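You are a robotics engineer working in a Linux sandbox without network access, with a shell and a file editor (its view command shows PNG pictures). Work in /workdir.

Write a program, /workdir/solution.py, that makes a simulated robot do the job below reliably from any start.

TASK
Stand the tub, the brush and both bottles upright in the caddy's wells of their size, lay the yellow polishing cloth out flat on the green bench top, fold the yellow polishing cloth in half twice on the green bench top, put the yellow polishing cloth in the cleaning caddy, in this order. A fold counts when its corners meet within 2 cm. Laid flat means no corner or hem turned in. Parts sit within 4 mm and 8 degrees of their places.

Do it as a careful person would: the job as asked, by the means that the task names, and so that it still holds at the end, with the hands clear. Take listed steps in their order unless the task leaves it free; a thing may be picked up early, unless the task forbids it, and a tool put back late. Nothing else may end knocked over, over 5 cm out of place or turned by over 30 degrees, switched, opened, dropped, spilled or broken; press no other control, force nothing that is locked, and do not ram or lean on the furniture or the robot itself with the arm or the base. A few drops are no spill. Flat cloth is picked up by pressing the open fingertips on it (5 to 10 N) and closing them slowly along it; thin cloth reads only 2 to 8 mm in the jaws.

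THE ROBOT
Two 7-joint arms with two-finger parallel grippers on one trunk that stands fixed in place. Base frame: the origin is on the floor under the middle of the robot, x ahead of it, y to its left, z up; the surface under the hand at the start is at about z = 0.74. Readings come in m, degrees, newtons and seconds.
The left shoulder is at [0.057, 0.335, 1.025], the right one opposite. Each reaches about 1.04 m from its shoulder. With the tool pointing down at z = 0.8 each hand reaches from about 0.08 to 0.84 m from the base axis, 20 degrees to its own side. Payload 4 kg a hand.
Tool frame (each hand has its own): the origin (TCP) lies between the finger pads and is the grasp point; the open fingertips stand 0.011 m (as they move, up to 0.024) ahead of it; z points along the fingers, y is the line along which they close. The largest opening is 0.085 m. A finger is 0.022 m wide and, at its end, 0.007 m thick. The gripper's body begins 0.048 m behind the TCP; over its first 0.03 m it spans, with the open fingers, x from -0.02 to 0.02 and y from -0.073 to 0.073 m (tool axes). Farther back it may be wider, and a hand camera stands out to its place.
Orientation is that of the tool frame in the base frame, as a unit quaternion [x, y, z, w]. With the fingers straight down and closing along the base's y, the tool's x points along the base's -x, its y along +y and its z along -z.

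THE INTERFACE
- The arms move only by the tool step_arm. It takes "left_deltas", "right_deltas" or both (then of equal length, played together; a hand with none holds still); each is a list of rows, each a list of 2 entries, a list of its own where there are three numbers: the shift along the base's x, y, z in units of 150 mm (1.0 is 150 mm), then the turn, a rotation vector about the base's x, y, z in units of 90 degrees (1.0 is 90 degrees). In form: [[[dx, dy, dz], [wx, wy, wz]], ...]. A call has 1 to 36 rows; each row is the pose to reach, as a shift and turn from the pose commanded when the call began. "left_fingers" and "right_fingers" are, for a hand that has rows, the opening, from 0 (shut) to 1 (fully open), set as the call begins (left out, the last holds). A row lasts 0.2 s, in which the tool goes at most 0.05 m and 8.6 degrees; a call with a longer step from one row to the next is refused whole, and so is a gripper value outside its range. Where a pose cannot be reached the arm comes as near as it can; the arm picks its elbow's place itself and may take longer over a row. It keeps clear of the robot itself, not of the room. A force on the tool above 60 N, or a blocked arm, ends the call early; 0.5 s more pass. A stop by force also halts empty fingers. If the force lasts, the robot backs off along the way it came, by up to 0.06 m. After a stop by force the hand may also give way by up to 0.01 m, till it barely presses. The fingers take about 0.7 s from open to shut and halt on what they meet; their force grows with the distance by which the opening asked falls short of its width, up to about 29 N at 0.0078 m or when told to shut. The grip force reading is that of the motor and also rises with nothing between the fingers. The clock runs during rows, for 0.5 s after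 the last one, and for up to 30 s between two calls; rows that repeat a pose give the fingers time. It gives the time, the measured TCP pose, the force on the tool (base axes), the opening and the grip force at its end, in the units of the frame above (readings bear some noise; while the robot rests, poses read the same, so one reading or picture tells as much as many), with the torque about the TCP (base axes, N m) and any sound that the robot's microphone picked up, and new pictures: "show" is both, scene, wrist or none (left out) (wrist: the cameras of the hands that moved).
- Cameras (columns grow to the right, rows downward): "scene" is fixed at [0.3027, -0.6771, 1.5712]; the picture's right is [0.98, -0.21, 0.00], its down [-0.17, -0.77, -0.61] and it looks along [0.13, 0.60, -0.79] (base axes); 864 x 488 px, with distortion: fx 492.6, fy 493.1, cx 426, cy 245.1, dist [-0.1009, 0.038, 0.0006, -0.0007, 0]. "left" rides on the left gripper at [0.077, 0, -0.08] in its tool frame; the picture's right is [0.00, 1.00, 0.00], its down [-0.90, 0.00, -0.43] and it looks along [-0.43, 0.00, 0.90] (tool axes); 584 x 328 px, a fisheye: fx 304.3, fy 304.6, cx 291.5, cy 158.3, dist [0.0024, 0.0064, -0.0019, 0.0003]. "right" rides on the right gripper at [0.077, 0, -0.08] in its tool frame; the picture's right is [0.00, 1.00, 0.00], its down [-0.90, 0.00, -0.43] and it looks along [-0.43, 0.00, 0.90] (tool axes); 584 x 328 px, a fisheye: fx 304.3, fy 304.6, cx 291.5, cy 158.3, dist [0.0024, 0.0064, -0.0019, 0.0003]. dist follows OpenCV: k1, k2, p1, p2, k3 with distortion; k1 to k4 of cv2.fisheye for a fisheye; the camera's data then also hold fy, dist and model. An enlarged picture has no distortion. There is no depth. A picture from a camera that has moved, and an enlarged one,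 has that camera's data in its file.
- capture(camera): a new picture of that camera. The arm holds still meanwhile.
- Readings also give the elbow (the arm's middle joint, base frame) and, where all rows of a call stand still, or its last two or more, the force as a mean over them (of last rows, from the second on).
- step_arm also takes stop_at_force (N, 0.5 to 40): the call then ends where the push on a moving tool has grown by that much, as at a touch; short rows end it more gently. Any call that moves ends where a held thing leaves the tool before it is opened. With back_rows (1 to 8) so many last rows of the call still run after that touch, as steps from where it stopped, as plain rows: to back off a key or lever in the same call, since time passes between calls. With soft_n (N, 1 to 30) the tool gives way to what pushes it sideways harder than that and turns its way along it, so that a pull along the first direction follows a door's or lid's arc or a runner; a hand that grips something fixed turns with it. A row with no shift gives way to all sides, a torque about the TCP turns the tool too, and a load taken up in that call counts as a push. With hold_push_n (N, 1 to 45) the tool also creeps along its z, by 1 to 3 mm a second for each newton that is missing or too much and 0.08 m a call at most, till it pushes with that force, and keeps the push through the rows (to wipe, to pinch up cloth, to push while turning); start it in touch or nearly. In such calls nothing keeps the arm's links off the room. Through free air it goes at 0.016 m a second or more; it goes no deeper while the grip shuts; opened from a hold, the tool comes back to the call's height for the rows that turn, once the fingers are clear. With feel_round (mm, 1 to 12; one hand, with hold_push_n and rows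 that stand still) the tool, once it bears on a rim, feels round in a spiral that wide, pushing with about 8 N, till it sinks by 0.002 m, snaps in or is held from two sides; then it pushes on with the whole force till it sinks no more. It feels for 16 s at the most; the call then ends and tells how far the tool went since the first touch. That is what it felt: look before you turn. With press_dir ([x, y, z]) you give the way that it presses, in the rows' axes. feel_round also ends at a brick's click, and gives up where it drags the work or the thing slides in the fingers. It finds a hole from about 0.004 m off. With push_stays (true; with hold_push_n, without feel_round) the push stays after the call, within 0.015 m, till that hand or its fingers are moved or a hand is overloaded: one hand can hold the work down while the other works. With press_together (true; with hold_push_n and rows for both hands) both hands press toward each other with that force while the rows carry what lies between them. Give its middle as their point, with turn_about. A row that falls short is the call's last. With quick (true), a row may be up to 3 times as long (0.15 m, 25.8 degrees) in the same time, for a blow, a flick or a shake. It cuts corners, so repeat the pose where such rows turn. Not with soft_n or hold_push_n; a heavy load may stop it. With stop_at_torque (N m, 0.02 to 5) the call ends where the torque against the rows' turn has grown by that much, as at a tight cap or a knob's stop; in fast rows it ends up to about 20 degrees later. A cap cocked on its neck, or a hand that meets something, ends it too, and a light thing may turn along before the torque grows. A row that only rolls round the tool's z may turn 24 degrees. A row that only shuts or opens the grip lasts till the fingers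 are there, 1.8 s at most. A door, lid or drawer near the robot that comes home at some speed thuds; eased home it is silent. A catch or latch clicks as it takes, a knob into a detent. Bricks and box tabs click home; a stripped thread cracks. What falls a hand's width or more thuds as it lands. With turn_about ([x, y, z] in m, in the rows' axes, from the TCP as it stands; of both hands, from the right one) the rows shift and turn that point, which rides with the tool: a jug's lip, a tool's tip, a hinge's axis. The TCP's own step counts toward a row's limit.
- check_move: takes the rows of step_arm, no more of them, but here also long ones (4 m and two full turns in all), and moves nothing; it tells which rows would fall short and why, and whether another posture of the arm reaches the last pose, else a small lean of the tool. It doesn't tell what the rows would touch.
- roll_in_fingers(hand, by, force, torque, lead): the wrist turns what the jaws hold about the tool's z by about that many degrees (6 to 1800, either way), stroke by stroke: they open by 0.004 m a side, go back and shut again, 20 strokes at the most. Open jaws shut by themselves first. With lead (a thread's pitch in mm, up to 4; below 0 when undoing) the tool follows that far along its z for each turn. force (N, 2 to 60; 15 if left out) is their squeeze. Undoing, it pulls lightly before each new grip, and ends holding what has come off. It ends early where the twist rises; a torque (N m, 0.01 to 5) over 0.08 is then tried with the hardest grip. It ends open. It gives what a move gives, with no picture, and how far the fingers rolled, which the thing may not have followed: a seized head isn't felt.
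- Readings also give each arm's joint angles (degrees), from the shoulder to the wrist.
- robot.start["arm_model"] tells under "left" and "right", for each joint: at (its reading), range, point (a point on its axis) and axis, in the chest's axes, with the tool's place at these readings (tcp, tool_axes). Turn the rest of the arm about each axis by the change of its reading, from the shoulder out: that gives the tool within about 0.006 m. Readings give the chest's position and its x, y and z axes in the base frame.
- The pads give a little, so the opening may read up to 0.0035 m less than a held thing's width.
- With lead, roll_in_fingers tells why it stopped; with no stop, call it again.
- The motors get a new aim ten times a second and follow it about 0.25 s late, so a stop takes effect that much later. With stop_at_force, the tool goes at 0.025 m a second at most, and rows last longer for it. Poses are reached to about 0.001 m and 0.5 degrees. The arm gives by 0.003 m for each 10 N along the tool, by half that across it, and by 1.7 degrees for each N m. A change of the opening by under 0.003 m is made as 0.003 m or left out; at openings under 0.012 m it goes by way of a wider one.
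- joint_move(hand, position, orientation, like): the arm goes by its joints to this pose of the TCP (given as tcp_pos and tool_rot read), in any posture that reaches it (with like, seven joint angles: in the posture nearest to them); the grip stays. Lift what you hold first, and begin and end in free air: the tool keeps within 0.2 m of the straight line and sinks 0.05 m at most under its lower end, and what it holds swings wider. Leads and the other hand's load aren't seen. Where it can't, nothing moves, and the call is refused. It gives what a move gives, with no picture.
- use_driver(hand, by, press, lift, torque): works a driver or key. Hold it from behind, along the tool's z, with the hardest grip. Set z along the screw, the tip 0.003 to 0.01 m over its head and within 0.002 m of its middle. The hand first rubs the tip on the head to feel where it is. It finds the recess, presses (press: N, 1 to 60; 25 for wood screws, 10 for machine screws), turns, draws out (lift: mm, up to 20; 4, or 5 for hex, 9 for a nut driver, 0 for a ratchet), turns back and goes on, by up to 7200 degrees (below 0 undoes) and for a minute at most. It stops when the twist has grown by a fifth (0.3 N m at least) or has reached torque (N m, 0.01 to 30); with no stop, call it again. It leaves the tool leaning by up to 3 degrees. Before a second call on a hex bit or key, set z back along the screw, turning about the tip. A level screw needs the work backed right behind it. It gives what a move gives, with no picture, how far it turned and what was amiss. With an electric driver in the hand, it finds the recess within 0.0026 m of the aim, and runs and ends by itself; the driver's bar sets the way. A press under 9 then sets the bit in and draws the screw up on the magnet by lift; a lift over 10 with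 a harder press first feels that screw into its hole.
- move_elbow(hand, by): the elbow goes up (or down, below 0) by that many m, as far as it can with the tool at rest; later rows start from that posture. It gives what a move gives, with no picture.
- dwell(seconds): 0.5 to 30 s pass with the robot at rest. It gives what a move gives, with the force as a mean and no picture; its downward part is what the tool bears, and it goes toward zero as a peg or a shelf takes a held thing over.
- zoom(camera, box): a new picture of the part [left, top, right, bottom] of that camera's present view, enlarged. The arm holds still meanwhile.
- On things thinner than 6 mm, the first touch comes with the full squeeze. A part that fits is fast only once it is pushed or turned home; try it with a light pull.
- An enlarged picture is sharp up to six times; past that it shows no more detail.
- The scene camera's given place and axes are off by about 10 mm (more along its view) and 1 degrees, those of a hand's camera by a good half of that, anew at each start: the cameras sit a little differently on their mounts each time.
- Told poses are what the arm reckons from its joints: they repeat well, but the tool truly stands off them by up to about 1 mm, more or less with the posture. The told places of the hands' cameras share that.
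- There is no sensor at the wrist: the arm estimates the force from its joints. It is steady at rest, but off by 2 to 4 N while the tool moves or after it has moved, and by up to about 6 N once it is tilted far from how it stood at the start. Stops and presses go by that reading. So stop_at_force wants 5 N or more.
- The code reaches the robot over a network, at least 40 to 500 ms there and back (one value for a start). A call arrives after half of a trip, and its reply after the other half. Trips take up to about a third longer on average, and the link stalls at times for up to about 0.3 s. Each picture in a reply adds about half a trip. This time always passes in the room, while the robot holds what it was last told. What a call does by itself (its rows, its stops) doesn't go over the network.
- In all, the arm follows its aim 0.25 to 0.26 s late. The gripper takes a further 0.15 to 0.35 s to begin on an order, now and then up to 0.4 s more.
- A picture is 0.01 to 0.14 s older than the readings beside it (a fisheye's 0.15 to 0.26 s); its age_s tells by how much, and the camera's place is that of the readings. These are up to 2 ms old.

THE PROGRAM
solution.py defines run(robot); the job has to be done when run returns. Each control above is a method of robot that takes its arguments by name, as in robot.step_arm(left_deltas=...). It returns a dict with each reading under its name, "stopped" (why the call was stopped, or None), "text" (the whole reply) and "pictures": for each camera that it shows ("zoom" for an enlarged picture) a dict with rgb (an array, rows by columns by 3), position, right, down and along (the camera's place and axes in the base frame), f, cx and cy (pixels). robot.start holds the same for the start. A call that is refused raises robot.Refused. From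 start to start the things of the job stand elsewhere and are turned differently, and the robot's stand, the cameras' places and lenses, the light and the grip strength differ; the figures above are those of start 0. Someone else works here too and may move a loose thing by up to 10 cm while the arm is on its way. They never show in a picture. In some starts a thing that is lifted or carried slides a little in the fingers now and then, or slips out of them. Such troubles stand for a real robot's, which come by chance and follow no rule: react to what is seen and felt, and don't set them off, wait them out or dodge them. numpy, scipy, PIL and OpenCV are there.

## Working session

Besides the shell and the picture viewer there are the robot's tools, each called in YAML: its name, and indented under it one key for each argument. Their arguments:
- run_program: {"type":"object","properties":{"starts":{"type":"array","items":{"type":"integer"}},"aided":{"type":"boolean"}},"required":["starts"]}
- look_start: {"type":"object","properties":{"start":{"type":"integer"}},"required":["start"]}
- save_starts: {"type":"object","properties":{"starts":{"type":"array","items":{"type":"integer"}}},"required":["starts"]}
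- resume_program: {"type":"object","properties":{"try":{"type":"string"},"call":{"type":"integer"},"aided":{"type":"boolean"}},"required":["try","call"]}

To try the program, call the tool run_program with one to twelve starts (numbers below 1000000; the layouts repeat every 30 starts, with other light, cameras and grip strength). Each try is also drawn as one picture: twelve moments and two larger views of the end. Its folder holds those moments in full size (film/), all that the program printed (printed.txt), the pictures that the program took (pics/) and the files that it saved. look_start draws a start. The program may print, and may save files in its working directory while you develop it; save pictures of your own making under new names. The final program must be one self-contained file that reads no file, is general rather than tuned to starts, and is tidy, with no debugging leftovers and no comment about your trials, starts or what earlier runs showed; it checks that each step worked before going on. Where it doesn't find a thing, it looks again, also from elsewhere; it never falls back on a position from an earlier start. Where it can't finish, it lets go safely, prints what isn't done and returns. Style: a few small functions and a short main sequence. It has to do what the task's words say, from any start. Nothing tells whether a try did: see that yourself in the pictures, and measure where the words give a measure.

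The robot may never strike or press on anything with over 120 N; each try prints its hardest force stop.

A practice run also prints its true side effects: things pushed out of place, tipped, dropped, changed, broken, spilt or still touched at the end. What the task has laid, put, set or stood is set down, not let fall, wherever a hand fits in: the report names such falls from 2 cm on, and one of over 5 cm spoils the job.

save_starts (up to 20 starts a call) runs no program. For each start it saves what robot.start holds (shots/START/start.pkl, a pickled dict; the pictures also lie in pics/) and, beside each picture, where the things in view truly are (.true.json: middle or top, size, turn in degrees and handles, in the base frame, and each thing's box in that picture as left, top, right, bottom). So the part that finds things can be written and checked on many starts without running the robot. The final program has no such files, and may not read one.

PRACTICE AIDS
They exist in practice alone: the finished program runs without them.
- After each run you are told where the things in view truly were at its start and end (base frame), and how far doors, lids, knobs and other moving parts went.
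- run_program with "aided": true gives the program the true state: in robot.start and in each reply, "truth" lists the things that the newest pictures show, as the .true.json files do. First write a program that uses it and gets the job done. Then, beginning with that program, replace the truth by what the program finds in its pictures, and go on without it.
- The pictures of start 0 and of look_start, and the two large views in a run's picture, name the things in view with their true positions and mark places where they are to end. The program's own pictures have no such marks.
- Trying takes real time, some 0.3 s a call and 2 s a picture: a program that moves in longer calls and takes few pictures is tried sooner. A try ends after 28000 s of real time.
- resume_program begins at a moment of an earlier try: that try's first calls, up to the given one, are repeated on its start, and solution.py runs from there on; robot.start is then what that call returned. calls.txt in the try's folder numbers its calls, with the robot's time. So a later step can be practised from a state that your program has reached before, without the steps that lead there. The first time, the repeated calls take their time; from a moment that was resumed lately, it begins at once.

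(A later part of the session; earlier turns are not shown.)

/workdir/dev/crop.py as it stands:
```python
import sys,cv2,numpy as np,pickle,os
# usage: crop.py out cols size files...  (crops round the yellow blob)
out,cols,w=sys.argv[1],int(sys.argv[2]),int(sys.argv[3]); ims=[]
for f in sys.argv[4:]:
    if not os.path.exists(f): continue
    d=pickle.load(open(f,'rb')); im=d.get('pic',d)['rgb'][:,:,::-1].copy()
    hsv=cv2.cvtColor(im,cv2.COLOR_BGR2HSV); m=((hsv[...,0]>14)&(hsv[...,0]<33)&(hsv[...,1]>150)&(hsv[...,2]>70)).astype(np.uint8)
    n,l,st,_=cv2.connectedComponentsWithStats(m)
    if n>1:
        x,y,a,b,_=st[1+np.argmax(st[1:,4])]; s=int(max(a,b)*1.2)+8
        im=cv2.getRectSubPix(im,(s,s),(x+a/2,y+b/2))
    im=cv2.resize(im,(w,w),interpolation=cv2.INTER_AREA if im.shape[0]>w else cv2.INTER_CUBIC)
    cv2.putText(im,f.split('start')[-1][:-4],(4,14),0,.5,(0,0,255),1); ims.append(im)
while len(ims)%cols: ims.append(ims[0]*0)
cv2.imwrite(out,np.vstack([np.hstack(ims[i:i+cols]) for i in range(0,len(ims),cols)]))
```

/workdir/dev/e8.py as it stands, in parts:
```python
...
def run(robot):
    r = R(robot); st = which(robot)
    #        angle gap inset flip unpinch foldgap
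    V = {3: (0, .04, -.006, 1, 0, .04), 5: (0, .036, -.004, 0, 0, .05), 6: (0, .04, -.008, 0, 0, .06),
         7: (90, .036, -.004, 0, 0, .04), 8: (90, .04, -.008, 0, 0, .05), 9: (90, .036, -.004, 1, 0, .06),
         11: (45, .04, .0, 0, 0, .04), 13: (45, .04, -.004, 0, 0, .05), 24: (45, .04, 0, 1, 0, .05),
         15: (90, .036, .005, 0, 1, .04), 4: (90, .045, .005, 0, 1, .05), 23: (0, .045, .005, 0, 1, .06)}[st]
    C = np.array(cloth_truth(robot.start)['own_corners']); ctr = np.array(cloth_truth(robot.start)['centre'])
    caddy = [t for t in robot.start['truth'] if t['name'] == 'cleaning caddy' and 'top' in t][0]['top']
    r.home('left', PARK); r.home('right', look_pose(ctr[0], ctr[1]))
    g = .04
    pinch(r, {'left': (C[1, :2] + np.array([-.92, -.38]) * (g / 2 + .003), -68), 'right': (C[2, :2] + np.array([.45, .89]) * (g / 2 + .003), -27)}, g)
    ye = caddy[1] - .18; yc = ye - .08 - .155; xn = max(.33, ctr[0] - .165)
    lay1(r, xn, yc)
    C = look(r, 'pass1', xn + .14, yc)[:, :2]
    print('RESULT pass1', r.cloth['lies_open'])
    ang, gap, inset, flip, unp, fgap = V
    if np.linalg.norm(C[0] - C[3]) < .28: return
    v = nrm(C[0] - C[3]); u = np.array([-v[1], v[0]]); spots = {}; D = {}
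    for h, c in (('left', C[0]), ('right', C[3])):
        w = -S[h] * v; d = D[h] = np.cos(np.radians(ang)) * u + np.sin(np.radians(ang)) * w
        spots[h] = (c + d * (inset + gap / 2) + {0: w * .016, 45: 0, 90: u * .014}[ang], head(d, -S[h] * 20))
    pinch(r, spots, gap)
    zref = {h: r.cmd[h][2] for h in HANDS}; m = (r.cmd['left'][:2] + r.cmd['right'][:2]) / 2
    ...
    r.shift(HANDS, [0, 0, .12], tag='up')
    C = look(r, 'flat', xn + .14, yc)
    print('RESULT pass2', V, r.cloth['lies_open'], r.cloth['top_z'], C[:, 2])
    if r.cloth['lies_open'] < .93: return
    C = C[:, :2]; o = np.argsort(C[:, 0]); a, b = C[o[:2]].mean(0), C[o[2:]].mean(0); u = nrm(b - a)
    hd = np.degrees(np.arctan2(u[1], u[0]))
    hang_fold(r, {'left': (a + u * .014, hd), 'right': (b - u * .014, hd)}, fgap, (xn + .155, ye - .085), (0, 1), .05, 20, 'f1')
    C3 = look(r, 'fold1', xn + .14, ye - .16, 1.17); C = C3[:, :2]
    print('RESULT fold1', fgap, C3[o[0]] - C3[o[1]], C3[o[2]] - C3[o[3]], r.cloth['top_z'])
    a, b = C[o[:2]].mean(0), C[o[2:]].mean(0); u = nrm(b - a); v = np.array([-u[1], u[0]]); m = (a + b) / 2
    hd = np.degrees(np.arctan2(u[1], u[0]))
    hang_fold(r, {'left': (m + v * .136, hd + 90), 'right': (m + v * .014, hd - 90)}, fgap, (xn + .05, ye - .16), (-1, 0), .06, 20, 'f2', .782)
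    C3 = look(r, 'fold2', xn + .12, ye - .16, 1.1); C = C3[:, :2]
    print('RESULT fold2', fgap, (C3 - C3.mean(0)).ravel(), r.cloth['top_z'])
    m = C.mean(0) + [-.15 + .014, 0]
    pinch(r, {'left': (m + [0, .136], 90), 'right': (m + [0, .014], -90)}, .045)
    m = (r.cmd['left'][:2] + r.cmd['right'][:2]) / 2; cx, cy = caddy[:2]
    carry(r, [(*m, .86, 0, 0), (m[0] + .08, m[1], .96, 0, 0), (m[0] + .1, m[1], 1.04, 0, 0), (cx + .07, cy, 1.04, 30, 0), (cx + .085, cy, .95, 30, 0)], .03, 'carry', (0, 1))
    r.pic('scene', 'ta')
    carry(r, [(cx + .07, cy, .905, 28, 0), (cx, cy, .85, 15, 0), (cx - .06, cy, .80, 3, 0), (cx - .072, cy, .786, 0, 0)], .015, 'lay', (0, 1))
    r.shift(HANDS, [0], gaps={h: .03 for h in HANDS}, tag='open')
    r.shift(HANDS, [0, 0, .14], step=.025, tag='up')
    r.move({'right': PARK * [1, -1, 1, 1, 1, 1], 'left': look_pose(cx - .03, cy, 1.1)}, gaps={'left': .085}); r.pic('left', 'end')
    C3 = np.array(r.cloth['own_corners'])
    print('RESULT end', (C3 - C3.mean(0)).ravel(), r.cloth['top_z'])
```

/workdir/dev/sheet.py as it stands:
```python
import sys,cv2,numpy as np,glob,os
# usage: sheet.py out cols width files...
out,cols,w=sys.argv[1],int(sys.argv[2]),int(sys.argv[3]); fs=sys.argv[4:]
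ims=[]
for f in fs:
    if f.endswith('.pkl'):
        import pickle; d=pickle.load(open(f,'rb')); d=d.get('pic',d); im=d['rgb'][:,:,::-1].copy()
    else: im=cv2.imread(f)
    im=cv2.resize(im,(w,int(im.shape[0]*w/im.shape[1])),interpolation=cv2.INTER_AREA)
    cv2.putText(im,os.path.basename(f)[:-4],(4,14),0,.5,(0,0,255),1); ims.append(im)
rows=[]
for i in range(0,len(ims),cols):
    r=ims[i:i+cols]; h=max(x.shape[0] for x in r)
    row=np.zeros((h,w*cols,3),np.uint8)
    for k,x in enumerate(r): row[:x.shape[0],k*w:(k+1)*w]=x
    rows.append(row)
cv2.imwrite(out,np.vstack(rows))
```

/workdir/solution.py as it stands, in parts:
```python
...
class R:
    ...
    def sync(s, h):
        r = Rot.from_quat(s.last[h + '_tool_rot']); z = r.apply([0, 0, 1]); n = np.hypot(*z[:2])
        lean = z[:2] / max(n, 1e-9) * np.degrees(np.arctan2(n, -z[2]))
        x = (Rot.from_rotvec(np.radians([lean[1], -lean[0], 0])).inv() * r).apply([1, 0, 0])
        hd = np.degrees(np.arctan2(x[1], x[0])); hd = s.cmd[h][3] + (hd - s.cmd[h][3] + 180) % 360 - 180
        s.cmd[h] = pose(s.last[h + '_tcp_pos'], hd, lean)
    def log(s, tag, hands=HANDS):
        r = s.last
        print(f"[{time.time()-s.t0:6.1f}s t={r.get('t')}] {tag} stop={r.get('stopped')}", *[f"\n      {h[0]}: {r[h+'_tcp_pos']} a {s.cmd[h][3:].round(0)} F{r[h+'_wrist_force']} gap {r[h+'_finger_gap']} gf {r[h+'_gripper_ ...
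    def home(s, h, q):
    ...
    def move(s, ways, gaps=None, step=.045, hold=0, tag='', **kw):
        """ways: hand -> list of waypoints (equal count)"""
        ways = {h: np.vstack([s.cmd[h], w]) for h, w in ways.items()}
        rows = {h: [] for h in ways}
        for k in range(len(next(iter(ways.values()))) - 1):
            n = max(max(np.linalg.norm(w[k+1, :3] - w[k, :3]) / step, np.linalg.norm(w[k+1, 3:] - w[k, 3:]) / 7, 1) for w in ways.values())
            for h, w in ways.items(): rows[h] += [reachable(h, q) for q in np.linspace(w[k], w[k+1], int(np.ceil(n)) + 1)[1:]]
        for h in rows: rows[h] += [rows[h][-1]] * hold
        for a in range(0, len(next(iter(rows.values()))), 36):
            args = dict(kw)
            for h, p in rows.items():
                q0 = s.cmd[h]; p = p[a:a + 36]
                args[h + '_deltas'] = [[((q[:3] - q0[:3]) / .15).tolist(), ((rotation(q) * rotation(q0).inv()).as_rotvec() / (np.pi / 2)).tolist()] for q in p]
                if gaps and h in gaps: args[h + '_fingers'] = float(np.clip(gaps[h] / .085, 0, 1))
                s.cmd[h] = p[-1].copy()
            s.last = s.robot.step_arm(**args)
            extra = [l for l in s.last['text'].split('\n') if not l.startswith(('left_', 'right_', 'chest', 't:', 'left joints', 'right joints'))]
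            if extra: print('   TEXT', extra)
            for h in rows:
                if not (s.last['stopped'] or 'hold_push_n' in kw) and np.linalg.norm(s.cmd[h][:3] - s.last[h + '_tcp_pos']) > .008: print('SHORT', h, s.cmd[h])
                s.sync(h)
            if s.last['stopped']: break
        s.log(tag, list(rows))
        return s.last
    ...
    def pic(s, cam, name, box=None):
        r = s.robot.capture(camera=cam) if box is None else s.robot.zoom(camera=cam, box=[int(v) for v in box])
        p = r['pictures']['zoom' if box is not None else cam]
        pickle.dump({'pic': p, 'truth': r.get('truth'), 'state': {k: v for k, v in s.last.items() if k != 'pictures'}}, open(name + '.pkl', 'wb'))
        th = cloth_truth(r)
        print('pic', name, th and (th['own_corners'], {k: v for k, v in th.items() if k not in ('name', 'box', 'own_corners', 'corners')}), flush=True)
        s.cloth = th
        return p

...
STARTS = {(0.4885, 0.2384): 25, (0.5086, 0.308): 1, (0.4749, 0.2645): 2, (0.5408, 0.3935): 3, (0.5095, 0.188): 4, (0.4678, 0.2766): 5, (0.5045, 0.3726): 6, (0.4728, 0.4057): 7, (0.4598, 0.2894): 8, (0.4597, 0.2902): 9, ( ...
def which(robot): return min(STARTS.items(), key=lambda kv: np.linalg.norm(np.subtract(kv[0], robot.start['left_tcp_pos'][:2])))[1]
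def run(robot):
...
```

```bash
cd /workdir; python3 dev/crop.py pics/v.png 6 200 $(for s in 3 5 6 7 8 9 11 13 24 15 4 23; do echo runs/011_start$s/pass1.pkl; done); python3 dev/sheet.py pics/w.png 3 400 $(for s in 3 5 6 7 11 13; do echo runs/011_start$s/held.pkl; done); python3 -c "
import cv2,numpy as np
cv2.imwrite('pics/v.png',np.vstack([cv2.imread('pics/v.png'),cv2.imread('pics/w.png')]))"; for s in 5 6 7; do grep -A2 "lay stop\|down stop\|sweep" runs/011_start$s/log.txt | grep -v '^--' | sed -E 's/q \[.*//; s/\[ *[0-9.]+s //; s/stop=None//' | paste - - - | tr -s ' \t' ' ' | sed -n 2,4p; done
```

```text
t=59.8] lay l: [0.6288, -0.0829, 0.7698] a [-107. 0. -0.] F[-1.4, -1.5, -0.5] gap 0.0024 gf 43.0 r: [0.628, -0.337, 0.7704] a [74. -1. -0.] F[-2.0, 0.5, -0.4] gap 0.0024 gf 9.6 
t=60.8] down l: [0.63, -0.0833, 0.7696] a [-107. 0. -0.] F[-0.9, -0.8, -0.6] gap 0.0024 gf 42.8 r: [0.6278, -0.3373, 0.7699] a [74. -0. -0.] F[-1.4, 0.3, 0.4] gap 0.0024 gf 9.6 
t=64.2] sweep l: [0.675, -0.0967, 0.7689] a [-107. 7. -5.] F[-0.2, -1.0, -1.2] gap 0.0363 gf 0.0 r: [0.6734, -0.3507, 0.77] a [74. -0. 0.] F[-0.2, -0.6, -2.4] gap 0.0363 gf 0.0 
t=57.2] lay l: [0.6305, -0.0585, 0.7697] a [-94. -0. 0.] F[-1.0, 0.7, -2.0] gap 0.0026 gf 19.3 r: [0.6293, -0.341, 0.7724] a [86. 0. -0.] F[1.4, 1.6, 1.0] gap 0.0026 gf 20.0 
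t=58.1] down l: [0.6297, -0.0587, 0.7695] a [-94. -0. 0.] F[-1.5, 0.2, -1.6] gap 0.0026 gf 20.2 r: [0.6293, -0.341, 0.7693] a [86. 0. -0.] F[0.4, 1.6, 1.9] gap 0.0026 gf 19.5 
t=61.5] sweep l: [0.6799, -0.0628, 0.7707] a [-94. 5. -3.] F[-0.5, 1.7, -0.1] gap 0.0403 gf 0.2 r: [0.6789, -0.3447, 0.7691] a [86. -0. -0.] F[1.4, -0.4, 0.8] gap 0.0403 gf 0.0 
t=56.2] lay stop=stopped in row 3 (left hand): the held thing left the tool; the commanded pose is now the measured one l: [0.5768, -0.1, 0.8244] a [-11. -0. 0.] F[1.1, -0.4, -0.8] gap 0.0 gf 26.6 r: [0.5527, -0.3854, 0.826] a [-11. -0. -0.] F[-0.3, 2.6, -1.9] gap 0.0024 gf 32.6 
t=57.4] down l: [0.5775, -0.1002, 0.77] a [-11. -0. 0.] F[0.8, 0.3, 0.4] gap 0.0 gf 26.9 r: [0.5532, -0.3855, 0.7697] a [-11. 0. -0.] F[-1.0, 1.6, 0.6] gap 0.0024 gf 32.6 
t=61.3] sweep l: [0.5863, -0.053, 0.7701] a [-11. -0. 0.] F[0.4, -0.6, -0.6] gap 0.036 gf 0.1 r: [0.5438, -0.4324, 0.7694] a [-11. -0. -0.] F[-1.1, 2.1, -0.7] gap 0.0365 gf 0.4 
```

View /workdir/pics/v.png

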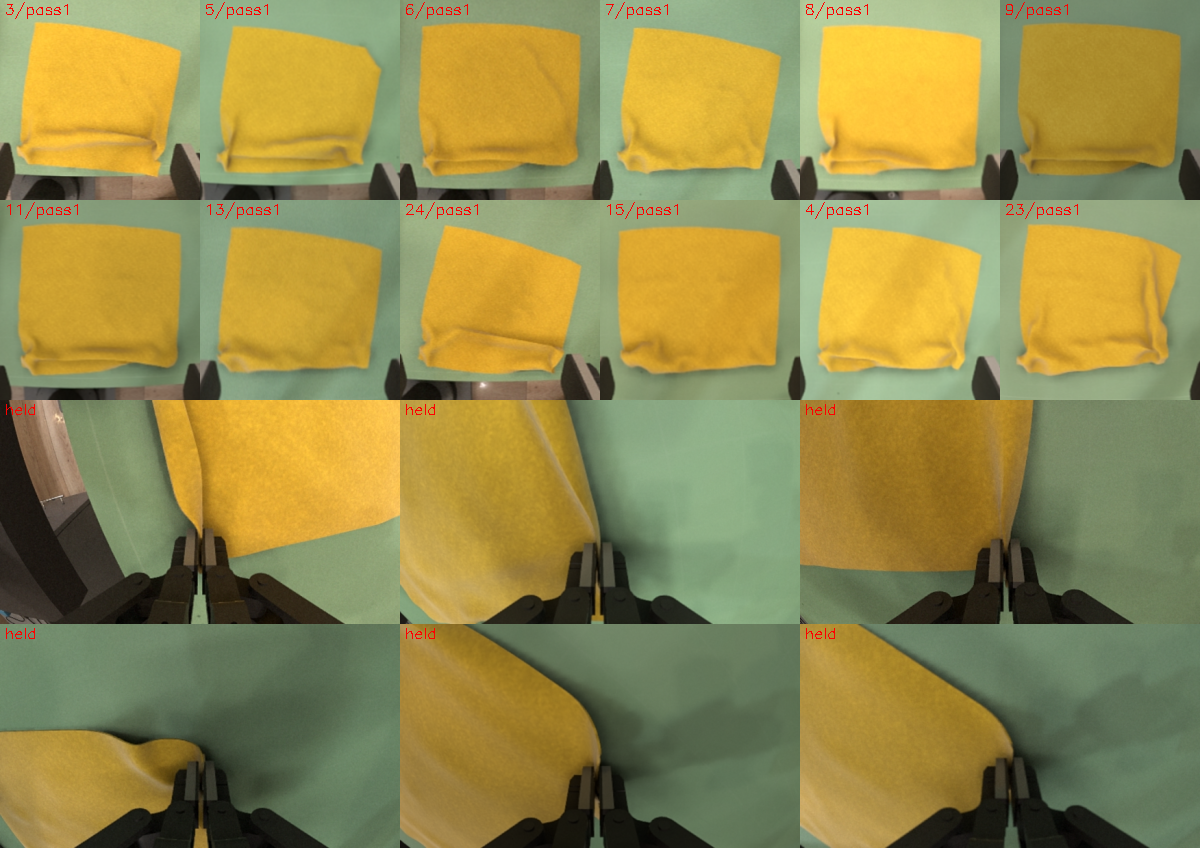

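```bash
cd /workdir
cat > dev/base2.py <<'E'
import time, pickle, os
import numpy as np, cv2
from scipy.spatial.transform import Rotation as Rot
np.set_printoptions(precision=4, suppress=True, linewidth=200)
HANDS = ('left', 'right'); S = {'left': 1, 'right': -1}
_log = open('log.txt', 'a')
def print(*a, flush=True, _p=print): _p(*a, file=_log, flush=True)
SHOULDER = {'left': np.array([.057, .335, 1.025]), 'right': np.array([.057, -.335, 1.025])}
TIP = .024; UP = np.array([0, 0, 1, 0, 0, 0.]); BENCH = .74
def unit(deg): return np.array([np.cos(np.radians(deg)), np.sin(np.radians(deg))])
def angle(v): return np.degrees(np.arctan2(v[1], v[0]))
def nrm(v): return v / np.linalg.norm(v)
def perp(v): return np.array([-v[1], v[0]])
def nearest(a, mid, period=180): return (a - mid + period / 2) % period - period / 2 + mid
def rotation(pose):
    return Rot.from_rotvec(np.radians([pose[5], -pose[4], 0])) * Rot.from_euler('xz', [180, pose[3]], degrees=True)
def pose(p, heading=0., lean=(0, 0)): return np.array([*p, heading, *lean], float)
def tcp(q): return q[:3] - TIP * rotation(q).apply([0, 0, 1])
def wrist_span(h, q): return np.linalg.norm(q[:3] - .3335 * rotation(q).apply([0, 0, 1]) - SHOULDER[h])
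def reachable(h, q, along=None):
    if along is None: along = nrm(q[:2] - SHOULDER[h][:2])
    for a in sorted(np.arange(-45, 45.1, .5), key=abs):
        t = q + np.r_[0, 0, 0, 0, a * np.asarray(along)]
        if .27 <= wrist_span(h, t) <= .708: return t
    return q

class R:
    def __init__(s, robot):
        s.robot = robot; s.last = robot.start; s.cmd = {h: np.zeros(6) for h in HANDS}; s.t0 = time.time(); s.n = 0
        for h in HANDS: s.sync(h)
    def sync(s, h):
        r = Rot.from_quat(s.last[h + '_tool_rot']); z = r.apply([0, 0, 1]); n = np.hypot(*z[:2])
        lean = z[:2] / max(n, 1e-9) * np.degrees(np.arctan2(n, -z[2]))
        x = (Rot.from_rotvec(np.radians([lean[1], -lean[0], 0])).inv() * r).apply([1, 0, 0])
        s.cmd[h] = pose(s.last[h + '_tcp_pos'] + TIP * z, nearest(angle(x), s.cmd[h][3], 360), lean)
    def log(s, tag, hands=HANDS):
        r = s.last
        print(f"[{time.time()-s.t0:4.0f} t={r.get('t')}] {tag}", r.get('stopped') or '', *[f" {h[0]}: {s.cmd[h][:3]} {s.cmd[h][3:].round(0)} F{r[h+'_wrist_force']} gap {r[h+'_finger_gap']} gf {r[h+'_gripper_force']}" for h in hands], flush=True)
    def home(s, h, q):
        s.last = s.robot.joint_move(hand=h, position=tcp(q).tolist(), orientation=rotation(q).as_quat().tolist(), like=[0, 25, 0, 95, 0, 55, 0])
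        s.cmd[h] = q.copy(); s.sync(h); s.log('home', [h])
    def move(s, ways, gaps=None, step=.045, hold=0, tag='', **kw):
        ways = {h: np.vstack([s.cmd[h], w]) for h, w in ways.items()}
        rows = {h: [] for h in ways}
        for k in range(len(next(iter(ways.values()))) - 1):
            n = max(max(np.linalg.norm(w[k+1, :3] - w[k, :3]) / step, np.linalg.norm(w[k+1, 3:] - w[k, 3:]) / 6, 1) for w in ways.values())
            for h, w in ways.items(): rows[h] += [reachable(h, q) if np.any(w[k] != w[k+1]) else q for q in np.linspace(w[k], w[k+1], int(np.ceil(n)) + 1)[1:]]
        for h in rows: rows[h] += [rows[h][-1]] * hold
        for a in range(0, len(next(iter(rows.values()))), 36):
            args = dict(kw); goal = {}
            for h, p in rows.items():
                q0 = s.cmd[h]; p = p[a:a + 36]; goal[h] = p[-1]
                args[h + '_deltas'] = [[((tcp(q) - tcp(q0)) / .15).tolist(), ((rotation(q) * rotation(q0).inv()).as_rotvec() / (np.pi / 2)).tolist()] for q in p]
                if gaps and h in gaps: args[h + '_fingers'] = float(np.clip(gaps[h] / .085, 0, 1))
            s.last = s.robot.step_arm(**args)
            extra = [l for l in s.last['text'].split('\n') if not l.startswith(('left_', 'right_', 'chest', 't:', 'left joints', 'right joints'))]
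            if extra: print('   TEXT', extra)
            for h in rows:
                s.cmd[h] = goal[h]; s.sync(h)
                if not (s.last['stopped'] or 'hold_push_n' in kw) and np.linalg.norm(s.cmd[h][:3] - goal[h][:3]) > .008: print('SHORT', h, goal[h], s.cmd[h])
            if s.last['stopped']: break
        s.log(tag, list(rows))
        return s.last
    def shift(s, hands, d, **kw):
        d = np.r_[d, np.zeros(6 - len(d))]
        return s.move({h: s.cmd[h] + d for h in hands}, **kw)
    def gap(s, h): return s.last[h + '_finger_gap']
    def pic(s, cam, name, box=None):
        r = s.robot.capture(camera=cam) if box is None else s.robot.zoom(camera=cam, box=[int(v) for v in box])
        p = r['pictures']['zoom' if box is not None else cam]
        pickle.dump({'pic': p, 'truth': r.get('truth'), 'state': {k: v for k, v in s.last.items() if k != 'pictures'}}, open(name + '.pkl', 'wb'))
        th = cloth_truth(r); s.truth = r.get('truth')
        print('pic', name, th and (th['own_corners'], th['top_z'], th['lies_open']), flush=True)
        s.cloth = th
        return p

def cloth_truth(rep):
    for th in rep.get('truth') or []:
        if 'own_corners' in th: return th
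def look_pose(x, y, z=1.27): return pose([x - .025, y, z - .127], 0, (25.5, 0))
PARK = {'left': pose([.40, .32, 1.0]), 'right': pose([.42, -.42, 1.0])}
def pinch(r, spots, gap=.04, push=7, lean=None):
    """spots: hand -> (xy, heading); gap number or dict"""
    if not isinstance(gap, dict): gap = {h: gap for h in spots}
    q = {h: reachable(h, pose([*xy, .745], hd, (lean or {}).get(h, (0, 0))), unit(hd)) for h, (xy, hd) in spots.items()}
    r.move({h: [q[h] + .12 * UP, q[h] + .02 * UP, q[h]] for h in q}, gap, tag='over')
    r.shift(q, [0], hold=3, hold_push_n=push, tag='press')
    r.shift(q, [0], gaps={h: 0 for h in q}, hold_push_n=push, tag='shut')
    r.shift(q, [0, 0, .012], gaps={h: 0 for h in q}, tag='held')
def carry(r, way, turn=0, step=.035, tag='', slack=.002, **kw):
    """way: (x, y, z, lean_x, lean_y) of the middle between the hands; the pair turns by `turn` degrees on the way to the second point"""
    m = (r.cmd['left'][:2] + r.cmd['right'][:2]) / 2; ways = {}
    for h in HANDS:
        o = r.cmd[h][:2] - m; d = np.linalg.norm(o) - slack / 2
        ways[h] = [pose([*(np.array(w[:2]) + d * unit(angle(o) + t)), w[2]], r.cmd[h][3] + t, w[3:] or (0, 0)) for k, w in enumerate(way) for t in [turn * (k > 0 or len(way) == 1)]]
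    return r.move(ways, step=step, tag=tag, **kw)
def pair_angle(r): return angle(r.cmd['left'][:2] - r.cmd['right'][:2])
def pair_mid(r): return (r.cmd['left'][:2] + r.cmd['right'][:2]) / 2

STARTS = {(0.4885, 0.2384): 25, (0.5086, 0.308): 1, (0.4749, 0.2645): 2, (0.5408, 0.3935): 3, (0.5095, 0.188): 4, (0.4678, 0.2766): 5, (0.5045, 0.3726): 6, (0.4728, 0.4057): 7, (0.4598, 0.2894): 8, (0.4597, 0.2902): 9, (0.4221, 0.4834): 10, (0.435, 0.3249): 11, (0.4354, 0.3257): 12, (0.5681, 0.422): 13, (0.4287, 0.1653): 14, (0.4921, 0.231): 15, (0.4949, 0.3097): 16, (0.4892, 0.3463): 17, (0.4952, 0.3843): 18, (0.4862, 0.2418): 19, (0.4593, 0.2907): 20, (0.4476, 0.3086): 21, (0.4952, 0.4107): 22, (0.4632, 0.3963): 23, (0.4894, 0.2347): 24, (0.4936, 0.2259): 26, (0.4122, 0.2045): 27, (0.4888, 0.393): 28, (0.5427, 0.5209): 29}
def which(robot): return min(STARTS.items(), key=lambda kv: np.linalg.norm(np.subtract(kv[0], robot.start['left_tcp_pos'][:2])))[1]
E
cat > dev/e10.py <<'E'
def look(r, name, x, y, z=1.22):
    r.move({'left': PARK['left'], 'right': look_pose(x - .04, y, z)}, gaps={'right': .085}); r.pic('right', name)
    return np.array(r.cloth['own_corners'])
def lay(r, xn, yc, d, end, L=.30, turn=0):
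    """d=+1: drag away from the robot"""
    xe = xn + .155 + d * .143; xs = xe - d * .37; top = BENCH + L + .03; m = pair_mid(r)
    if r.cmd['left'][2] < .9: carry(r, [(*m, .85), (xn + .155, yc, top)], turn, .04, 'lift')
    lean = 25 * (d < 0)
    carry(r, [(xs, yc, top, lean, 0), (xs + d * .03, yc, top - .05, lean, 0), (xs + d * .16, yc, .90, lean * .7, 0), (xe - d * .08, yc, .80, lean * .3, 0), (xe - d * .02, yc, .77), (xe, yc, .762)], 0, .035, 'lay', 0)
    q = {h: reachable(h, pose([*r.cmd[h][:2], .7455], r.cmd[h][3]), unit(r.cmd[h][3])) for h in HANDS}
    for h in HANDS: q[h][0] -= d * (.008 if end in (2, 3) else 0)
    r.move(q, step=.01, tag='down')
    if end == 2:
        r.shift(HANDS, [0], hold=2, hold_push_n=4, tag='press')
        r.shift(HANDS, [0], gaps={h: .044 for h in HANDS}, hold_push_n=4, tag='open')
    else:
        r.shift(HANDS, [0], gaps={h: .04 for h in HANDS}, tag='open')
        if end in (1, 3): r.move({h: reachable(h, r.cmd[h] + [d * .045, 0, 0, 0, 0, 0], unit(r.cmd[h][3])) for h in HANDS}, step=.01, tag='sweep')
    r.shift(HANDS, [0, 0, .12], tag='up')
def edge_pass(r, C, d, xn, yc, end, name):
    o = np.argsort(d * C[:, 0])[2:]; a, b = C[o[np.argsort(-C[o, 1])], :2]
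    v = nrm(a - b); u = d * perp(v)
    pinch(r, {'left': (a - v * .016 + u * .013, nearest(angle(v), -90)), 'right': (b + v * .016 + u * .013, nearest(angle(v), 90))}, .04)
    lay(r, xn, yc, d, end, turn=90 - pair_angle(r))
    return look(r, name, xn + .155, yc)
def drape(r, end, d, over, lean, name, zrel=.754, L=.155, turn=0):
    m = pair_mid(r); d = np.array(d, float); end = np.array(end)
    top = BENCH + L + .01; s0 = end - d * (L + over)
    carry(r, [(*m, top - .04), (*m, top + .02), (*s0, top + .02, *(-d * lean))], turn, .025, 'lift')
    carry(r, [(*(s0 + d * .02), top - .025, *(-d * lean)), (*(s0 + d * (L + over) * .5), (top + zrel) / 2, *(-d * lean * .6)), (*(end - d * .02), zrel + .01), (*end, zrel)], 0, .02, 'lay', 0)
    r.shift(HANDS, [0], gaps={h: .03 for h in HANDS}, tag='open')
    r.shift(HANDS, [0, 0, .12], step=.025, tag='up')
def is_flat(r):
    C = np.array(r.cloth['own_corners']); e = np.linalg.norm((C - np.roll(C, 1, 0))[:, :2], axis=1)
    print('RESULT   flat?', r.cloth['lies_open'], r.cloth['top_z'], e, C[:, 2])
    return r.cloth['lies_open'] >= .96 and e.min() > .297
def spread(C3): return round(max(np.linalg.norm(a - b) for a in C3 for b in C3), 4)
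def run(robot):
    r = R(robot); st = which(robot)
    #    first dir, ending, fold 2 (kind, gap, push, lean)
    V = {3: (1, 0, 'a', .07, 7, 0), 5: (1, 1, 'a', .08, 12, 0), 6: (1, 2, 's', .04, 7, 0), 7: (1, 3, 's', .04, 7, 4),
         8: (-1, 0, 's', .05, 7, 0), 9: (-1, 1, 's', .05, 7, 4), 11: (-1, 2, 'a', .07, 4, 0), 13: (-1, 3, 'a', .031, 7, 0),
         24: (1, 3, 's', .05, 7, 4), 15: (-1, 3, 's', .04, 7, 4), 4: (1, 1, 'a', .05, 20, 0), 23: (-1, 0, 's', .04, 7, 8)}[st]
    d, end, kind, fgap, push, lean = V; print('RESULT', V)
    C = np.array(cloth_truth(robot.start)['own_corners']); ctr = np.array(cloth_truth(robot.start)['centre'])
    r.home('left', PARK['left']); r.home('right', look_pose(ctr[0], ctr[1]))
    r.pic('right', 'heap'); C = np.array(r.cloth['own_corners'])
    caddy = [t for t in r.truth if t['name'] == 'cleaning caddy' and 'top' in t][0]['top']
    pinch(r, {'left': (C[1, :2] + np.array([-.92, -.38]) * .023, -68), 'right': (C[2, :2] + np.array([.45, .89]) * .023, -27)}, .04)
    ye = caddy[1] - .18; yc = ye - .05 - .155; xn = max(.345, ctr[0] - .17)
    r.move({h: [r.cmd[h] + .12 * UP, pose([xn + .16, yc + S[h] * .10, 1.07], 0, (10, 0))] for h in HANDS}, step=.04, tag='lift')
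    r.move({h: r.cmd[h] + [0, S[h] * .05, 0, 0, 0, 0] for h in HANDS}, step=.005, stop_at_force=5, tag='stretch')
    r.move({h: r.cmd[h] - [0, S[h] * .003, 0, 0, 0, 0] for h in HANDS})
    lay(r, xn + .01 * d, yc, d, 0)
    C = look(r, 'pass1', xn + .155, yc)
    for k in (2, 3, 4):
        if is_flat(r): break
        d = -d; C = edge_pass(r, C, d, xn, yc, end, 'pass%d' % k)
    else:
        if not is_flat(r): return
    C = C[:, :2]; o = np.argsort(C[:, 0]); a, b = C[o[:2]].mean(0), C[o[2:]].mean(0); u = nrm(b - a); hd = angle(u)
    pinch(r, {'left': (a + u * .014, hd), 'right': (b - u * .014, hd)}, .04); g = r.gap('left'), r.gap('right')
    drape(r, (xn + .155, ye - .085), (0, 1), .05, 20, 'f1', turn=-hd)
    C3 = look(r, 'fold1', xn + .155, ye - .16, 1.17); C = C3[:, :2]
    print('RESULT fold1', g, C3[o[0]] - C3[o[1]], C3[o[2]] - C3[o[3]], r.cloth['top_z'])
    a, b = C[o[:2]].mean(0), C[o[2:]].mean(0); u = nrm(b - a); v = perp(u); m = (a + b) / 2; hd = angle(u)
    if kind == 'a': pinch(r, {'left': (m + v * .138, hd + 90), 'right': (m + v * .012, hd - 90)}, {'left': .04, 'right': fgap}, push)
    else: pinch(r, {'left': (m + v * .138, hd + 90), 'right': (m + v * (fgap / 2 - .007) + u * .013, hd)}, {'left': .04, 'right': fgap}, push, {'right': v * lean})
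    g = r.gap('left'), r.gap('right')
    r.shift(HANDS, [0, 0, .025]); r.pic('right', 'f2held')
    drape(r, (xn + .05, ye - .16), (-1, 0), .06, 20, 'f2', .758, turn=-hd)
    C3 = look(r, 'fold2', xn + .12, ye - .16, 1.1); C = C3[:, :2]
    print('RESULT fold2', g, spread(C3), (C3 - C3.mean(0)).ravel(), r.cloth['top_z'])
    if spread(C3) > .045: return
    m = C.mean(0) + [-.15 + .016, 0]
    pinch(r, {'left': (m + [0, .138], 90), 'right': (m + [0, .014], -90)}, .046); g = r.gap('left'), r.gap('right')
    m = pair_mid(r); cx, cy = caddy[:2]
    carry(r, [(*m, .84), (m[0] + .08, m[1], .94), (m[0] + .1, m[1], 1.02), (cx + .07, cy, 1.02, 30, 0), (cx + .09, cy, .93, 30, 0)], 0, .03, 'carry')
    carry(r, [(cx + .08, cy, .885, 28, 0), (cx + .005, cy, .826, 15, 0), (cx - .06, cy, .776, 3, 0), (cx - .072, cy, .762)], 0, .015, 'lay', 0)
    r.shift(HANDS, [0], gaps={h: .03 for h in HANDS}, tag='open')
    r.shift(HANDS, [0, 0, .14], step=.025, tag='up')
    r.move({'right': PARK['right'], 'left': look_pose(cx - .03, cy, 1.1)}, gaps={'left': .085}); r.pic('left', 'end')
    C3 = np.array(r.cloth['own_corners'])
    print('RESULT end', g, spread(C3), (C3 - C3.mean(0)).ravel(), r.cloth['top_z'])
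E
cat dev/base2.py dev/e10.py > solution.py; python3 -c "import ast;ast.parse(open('solution.py').read())"
```

```text
(no output)
```

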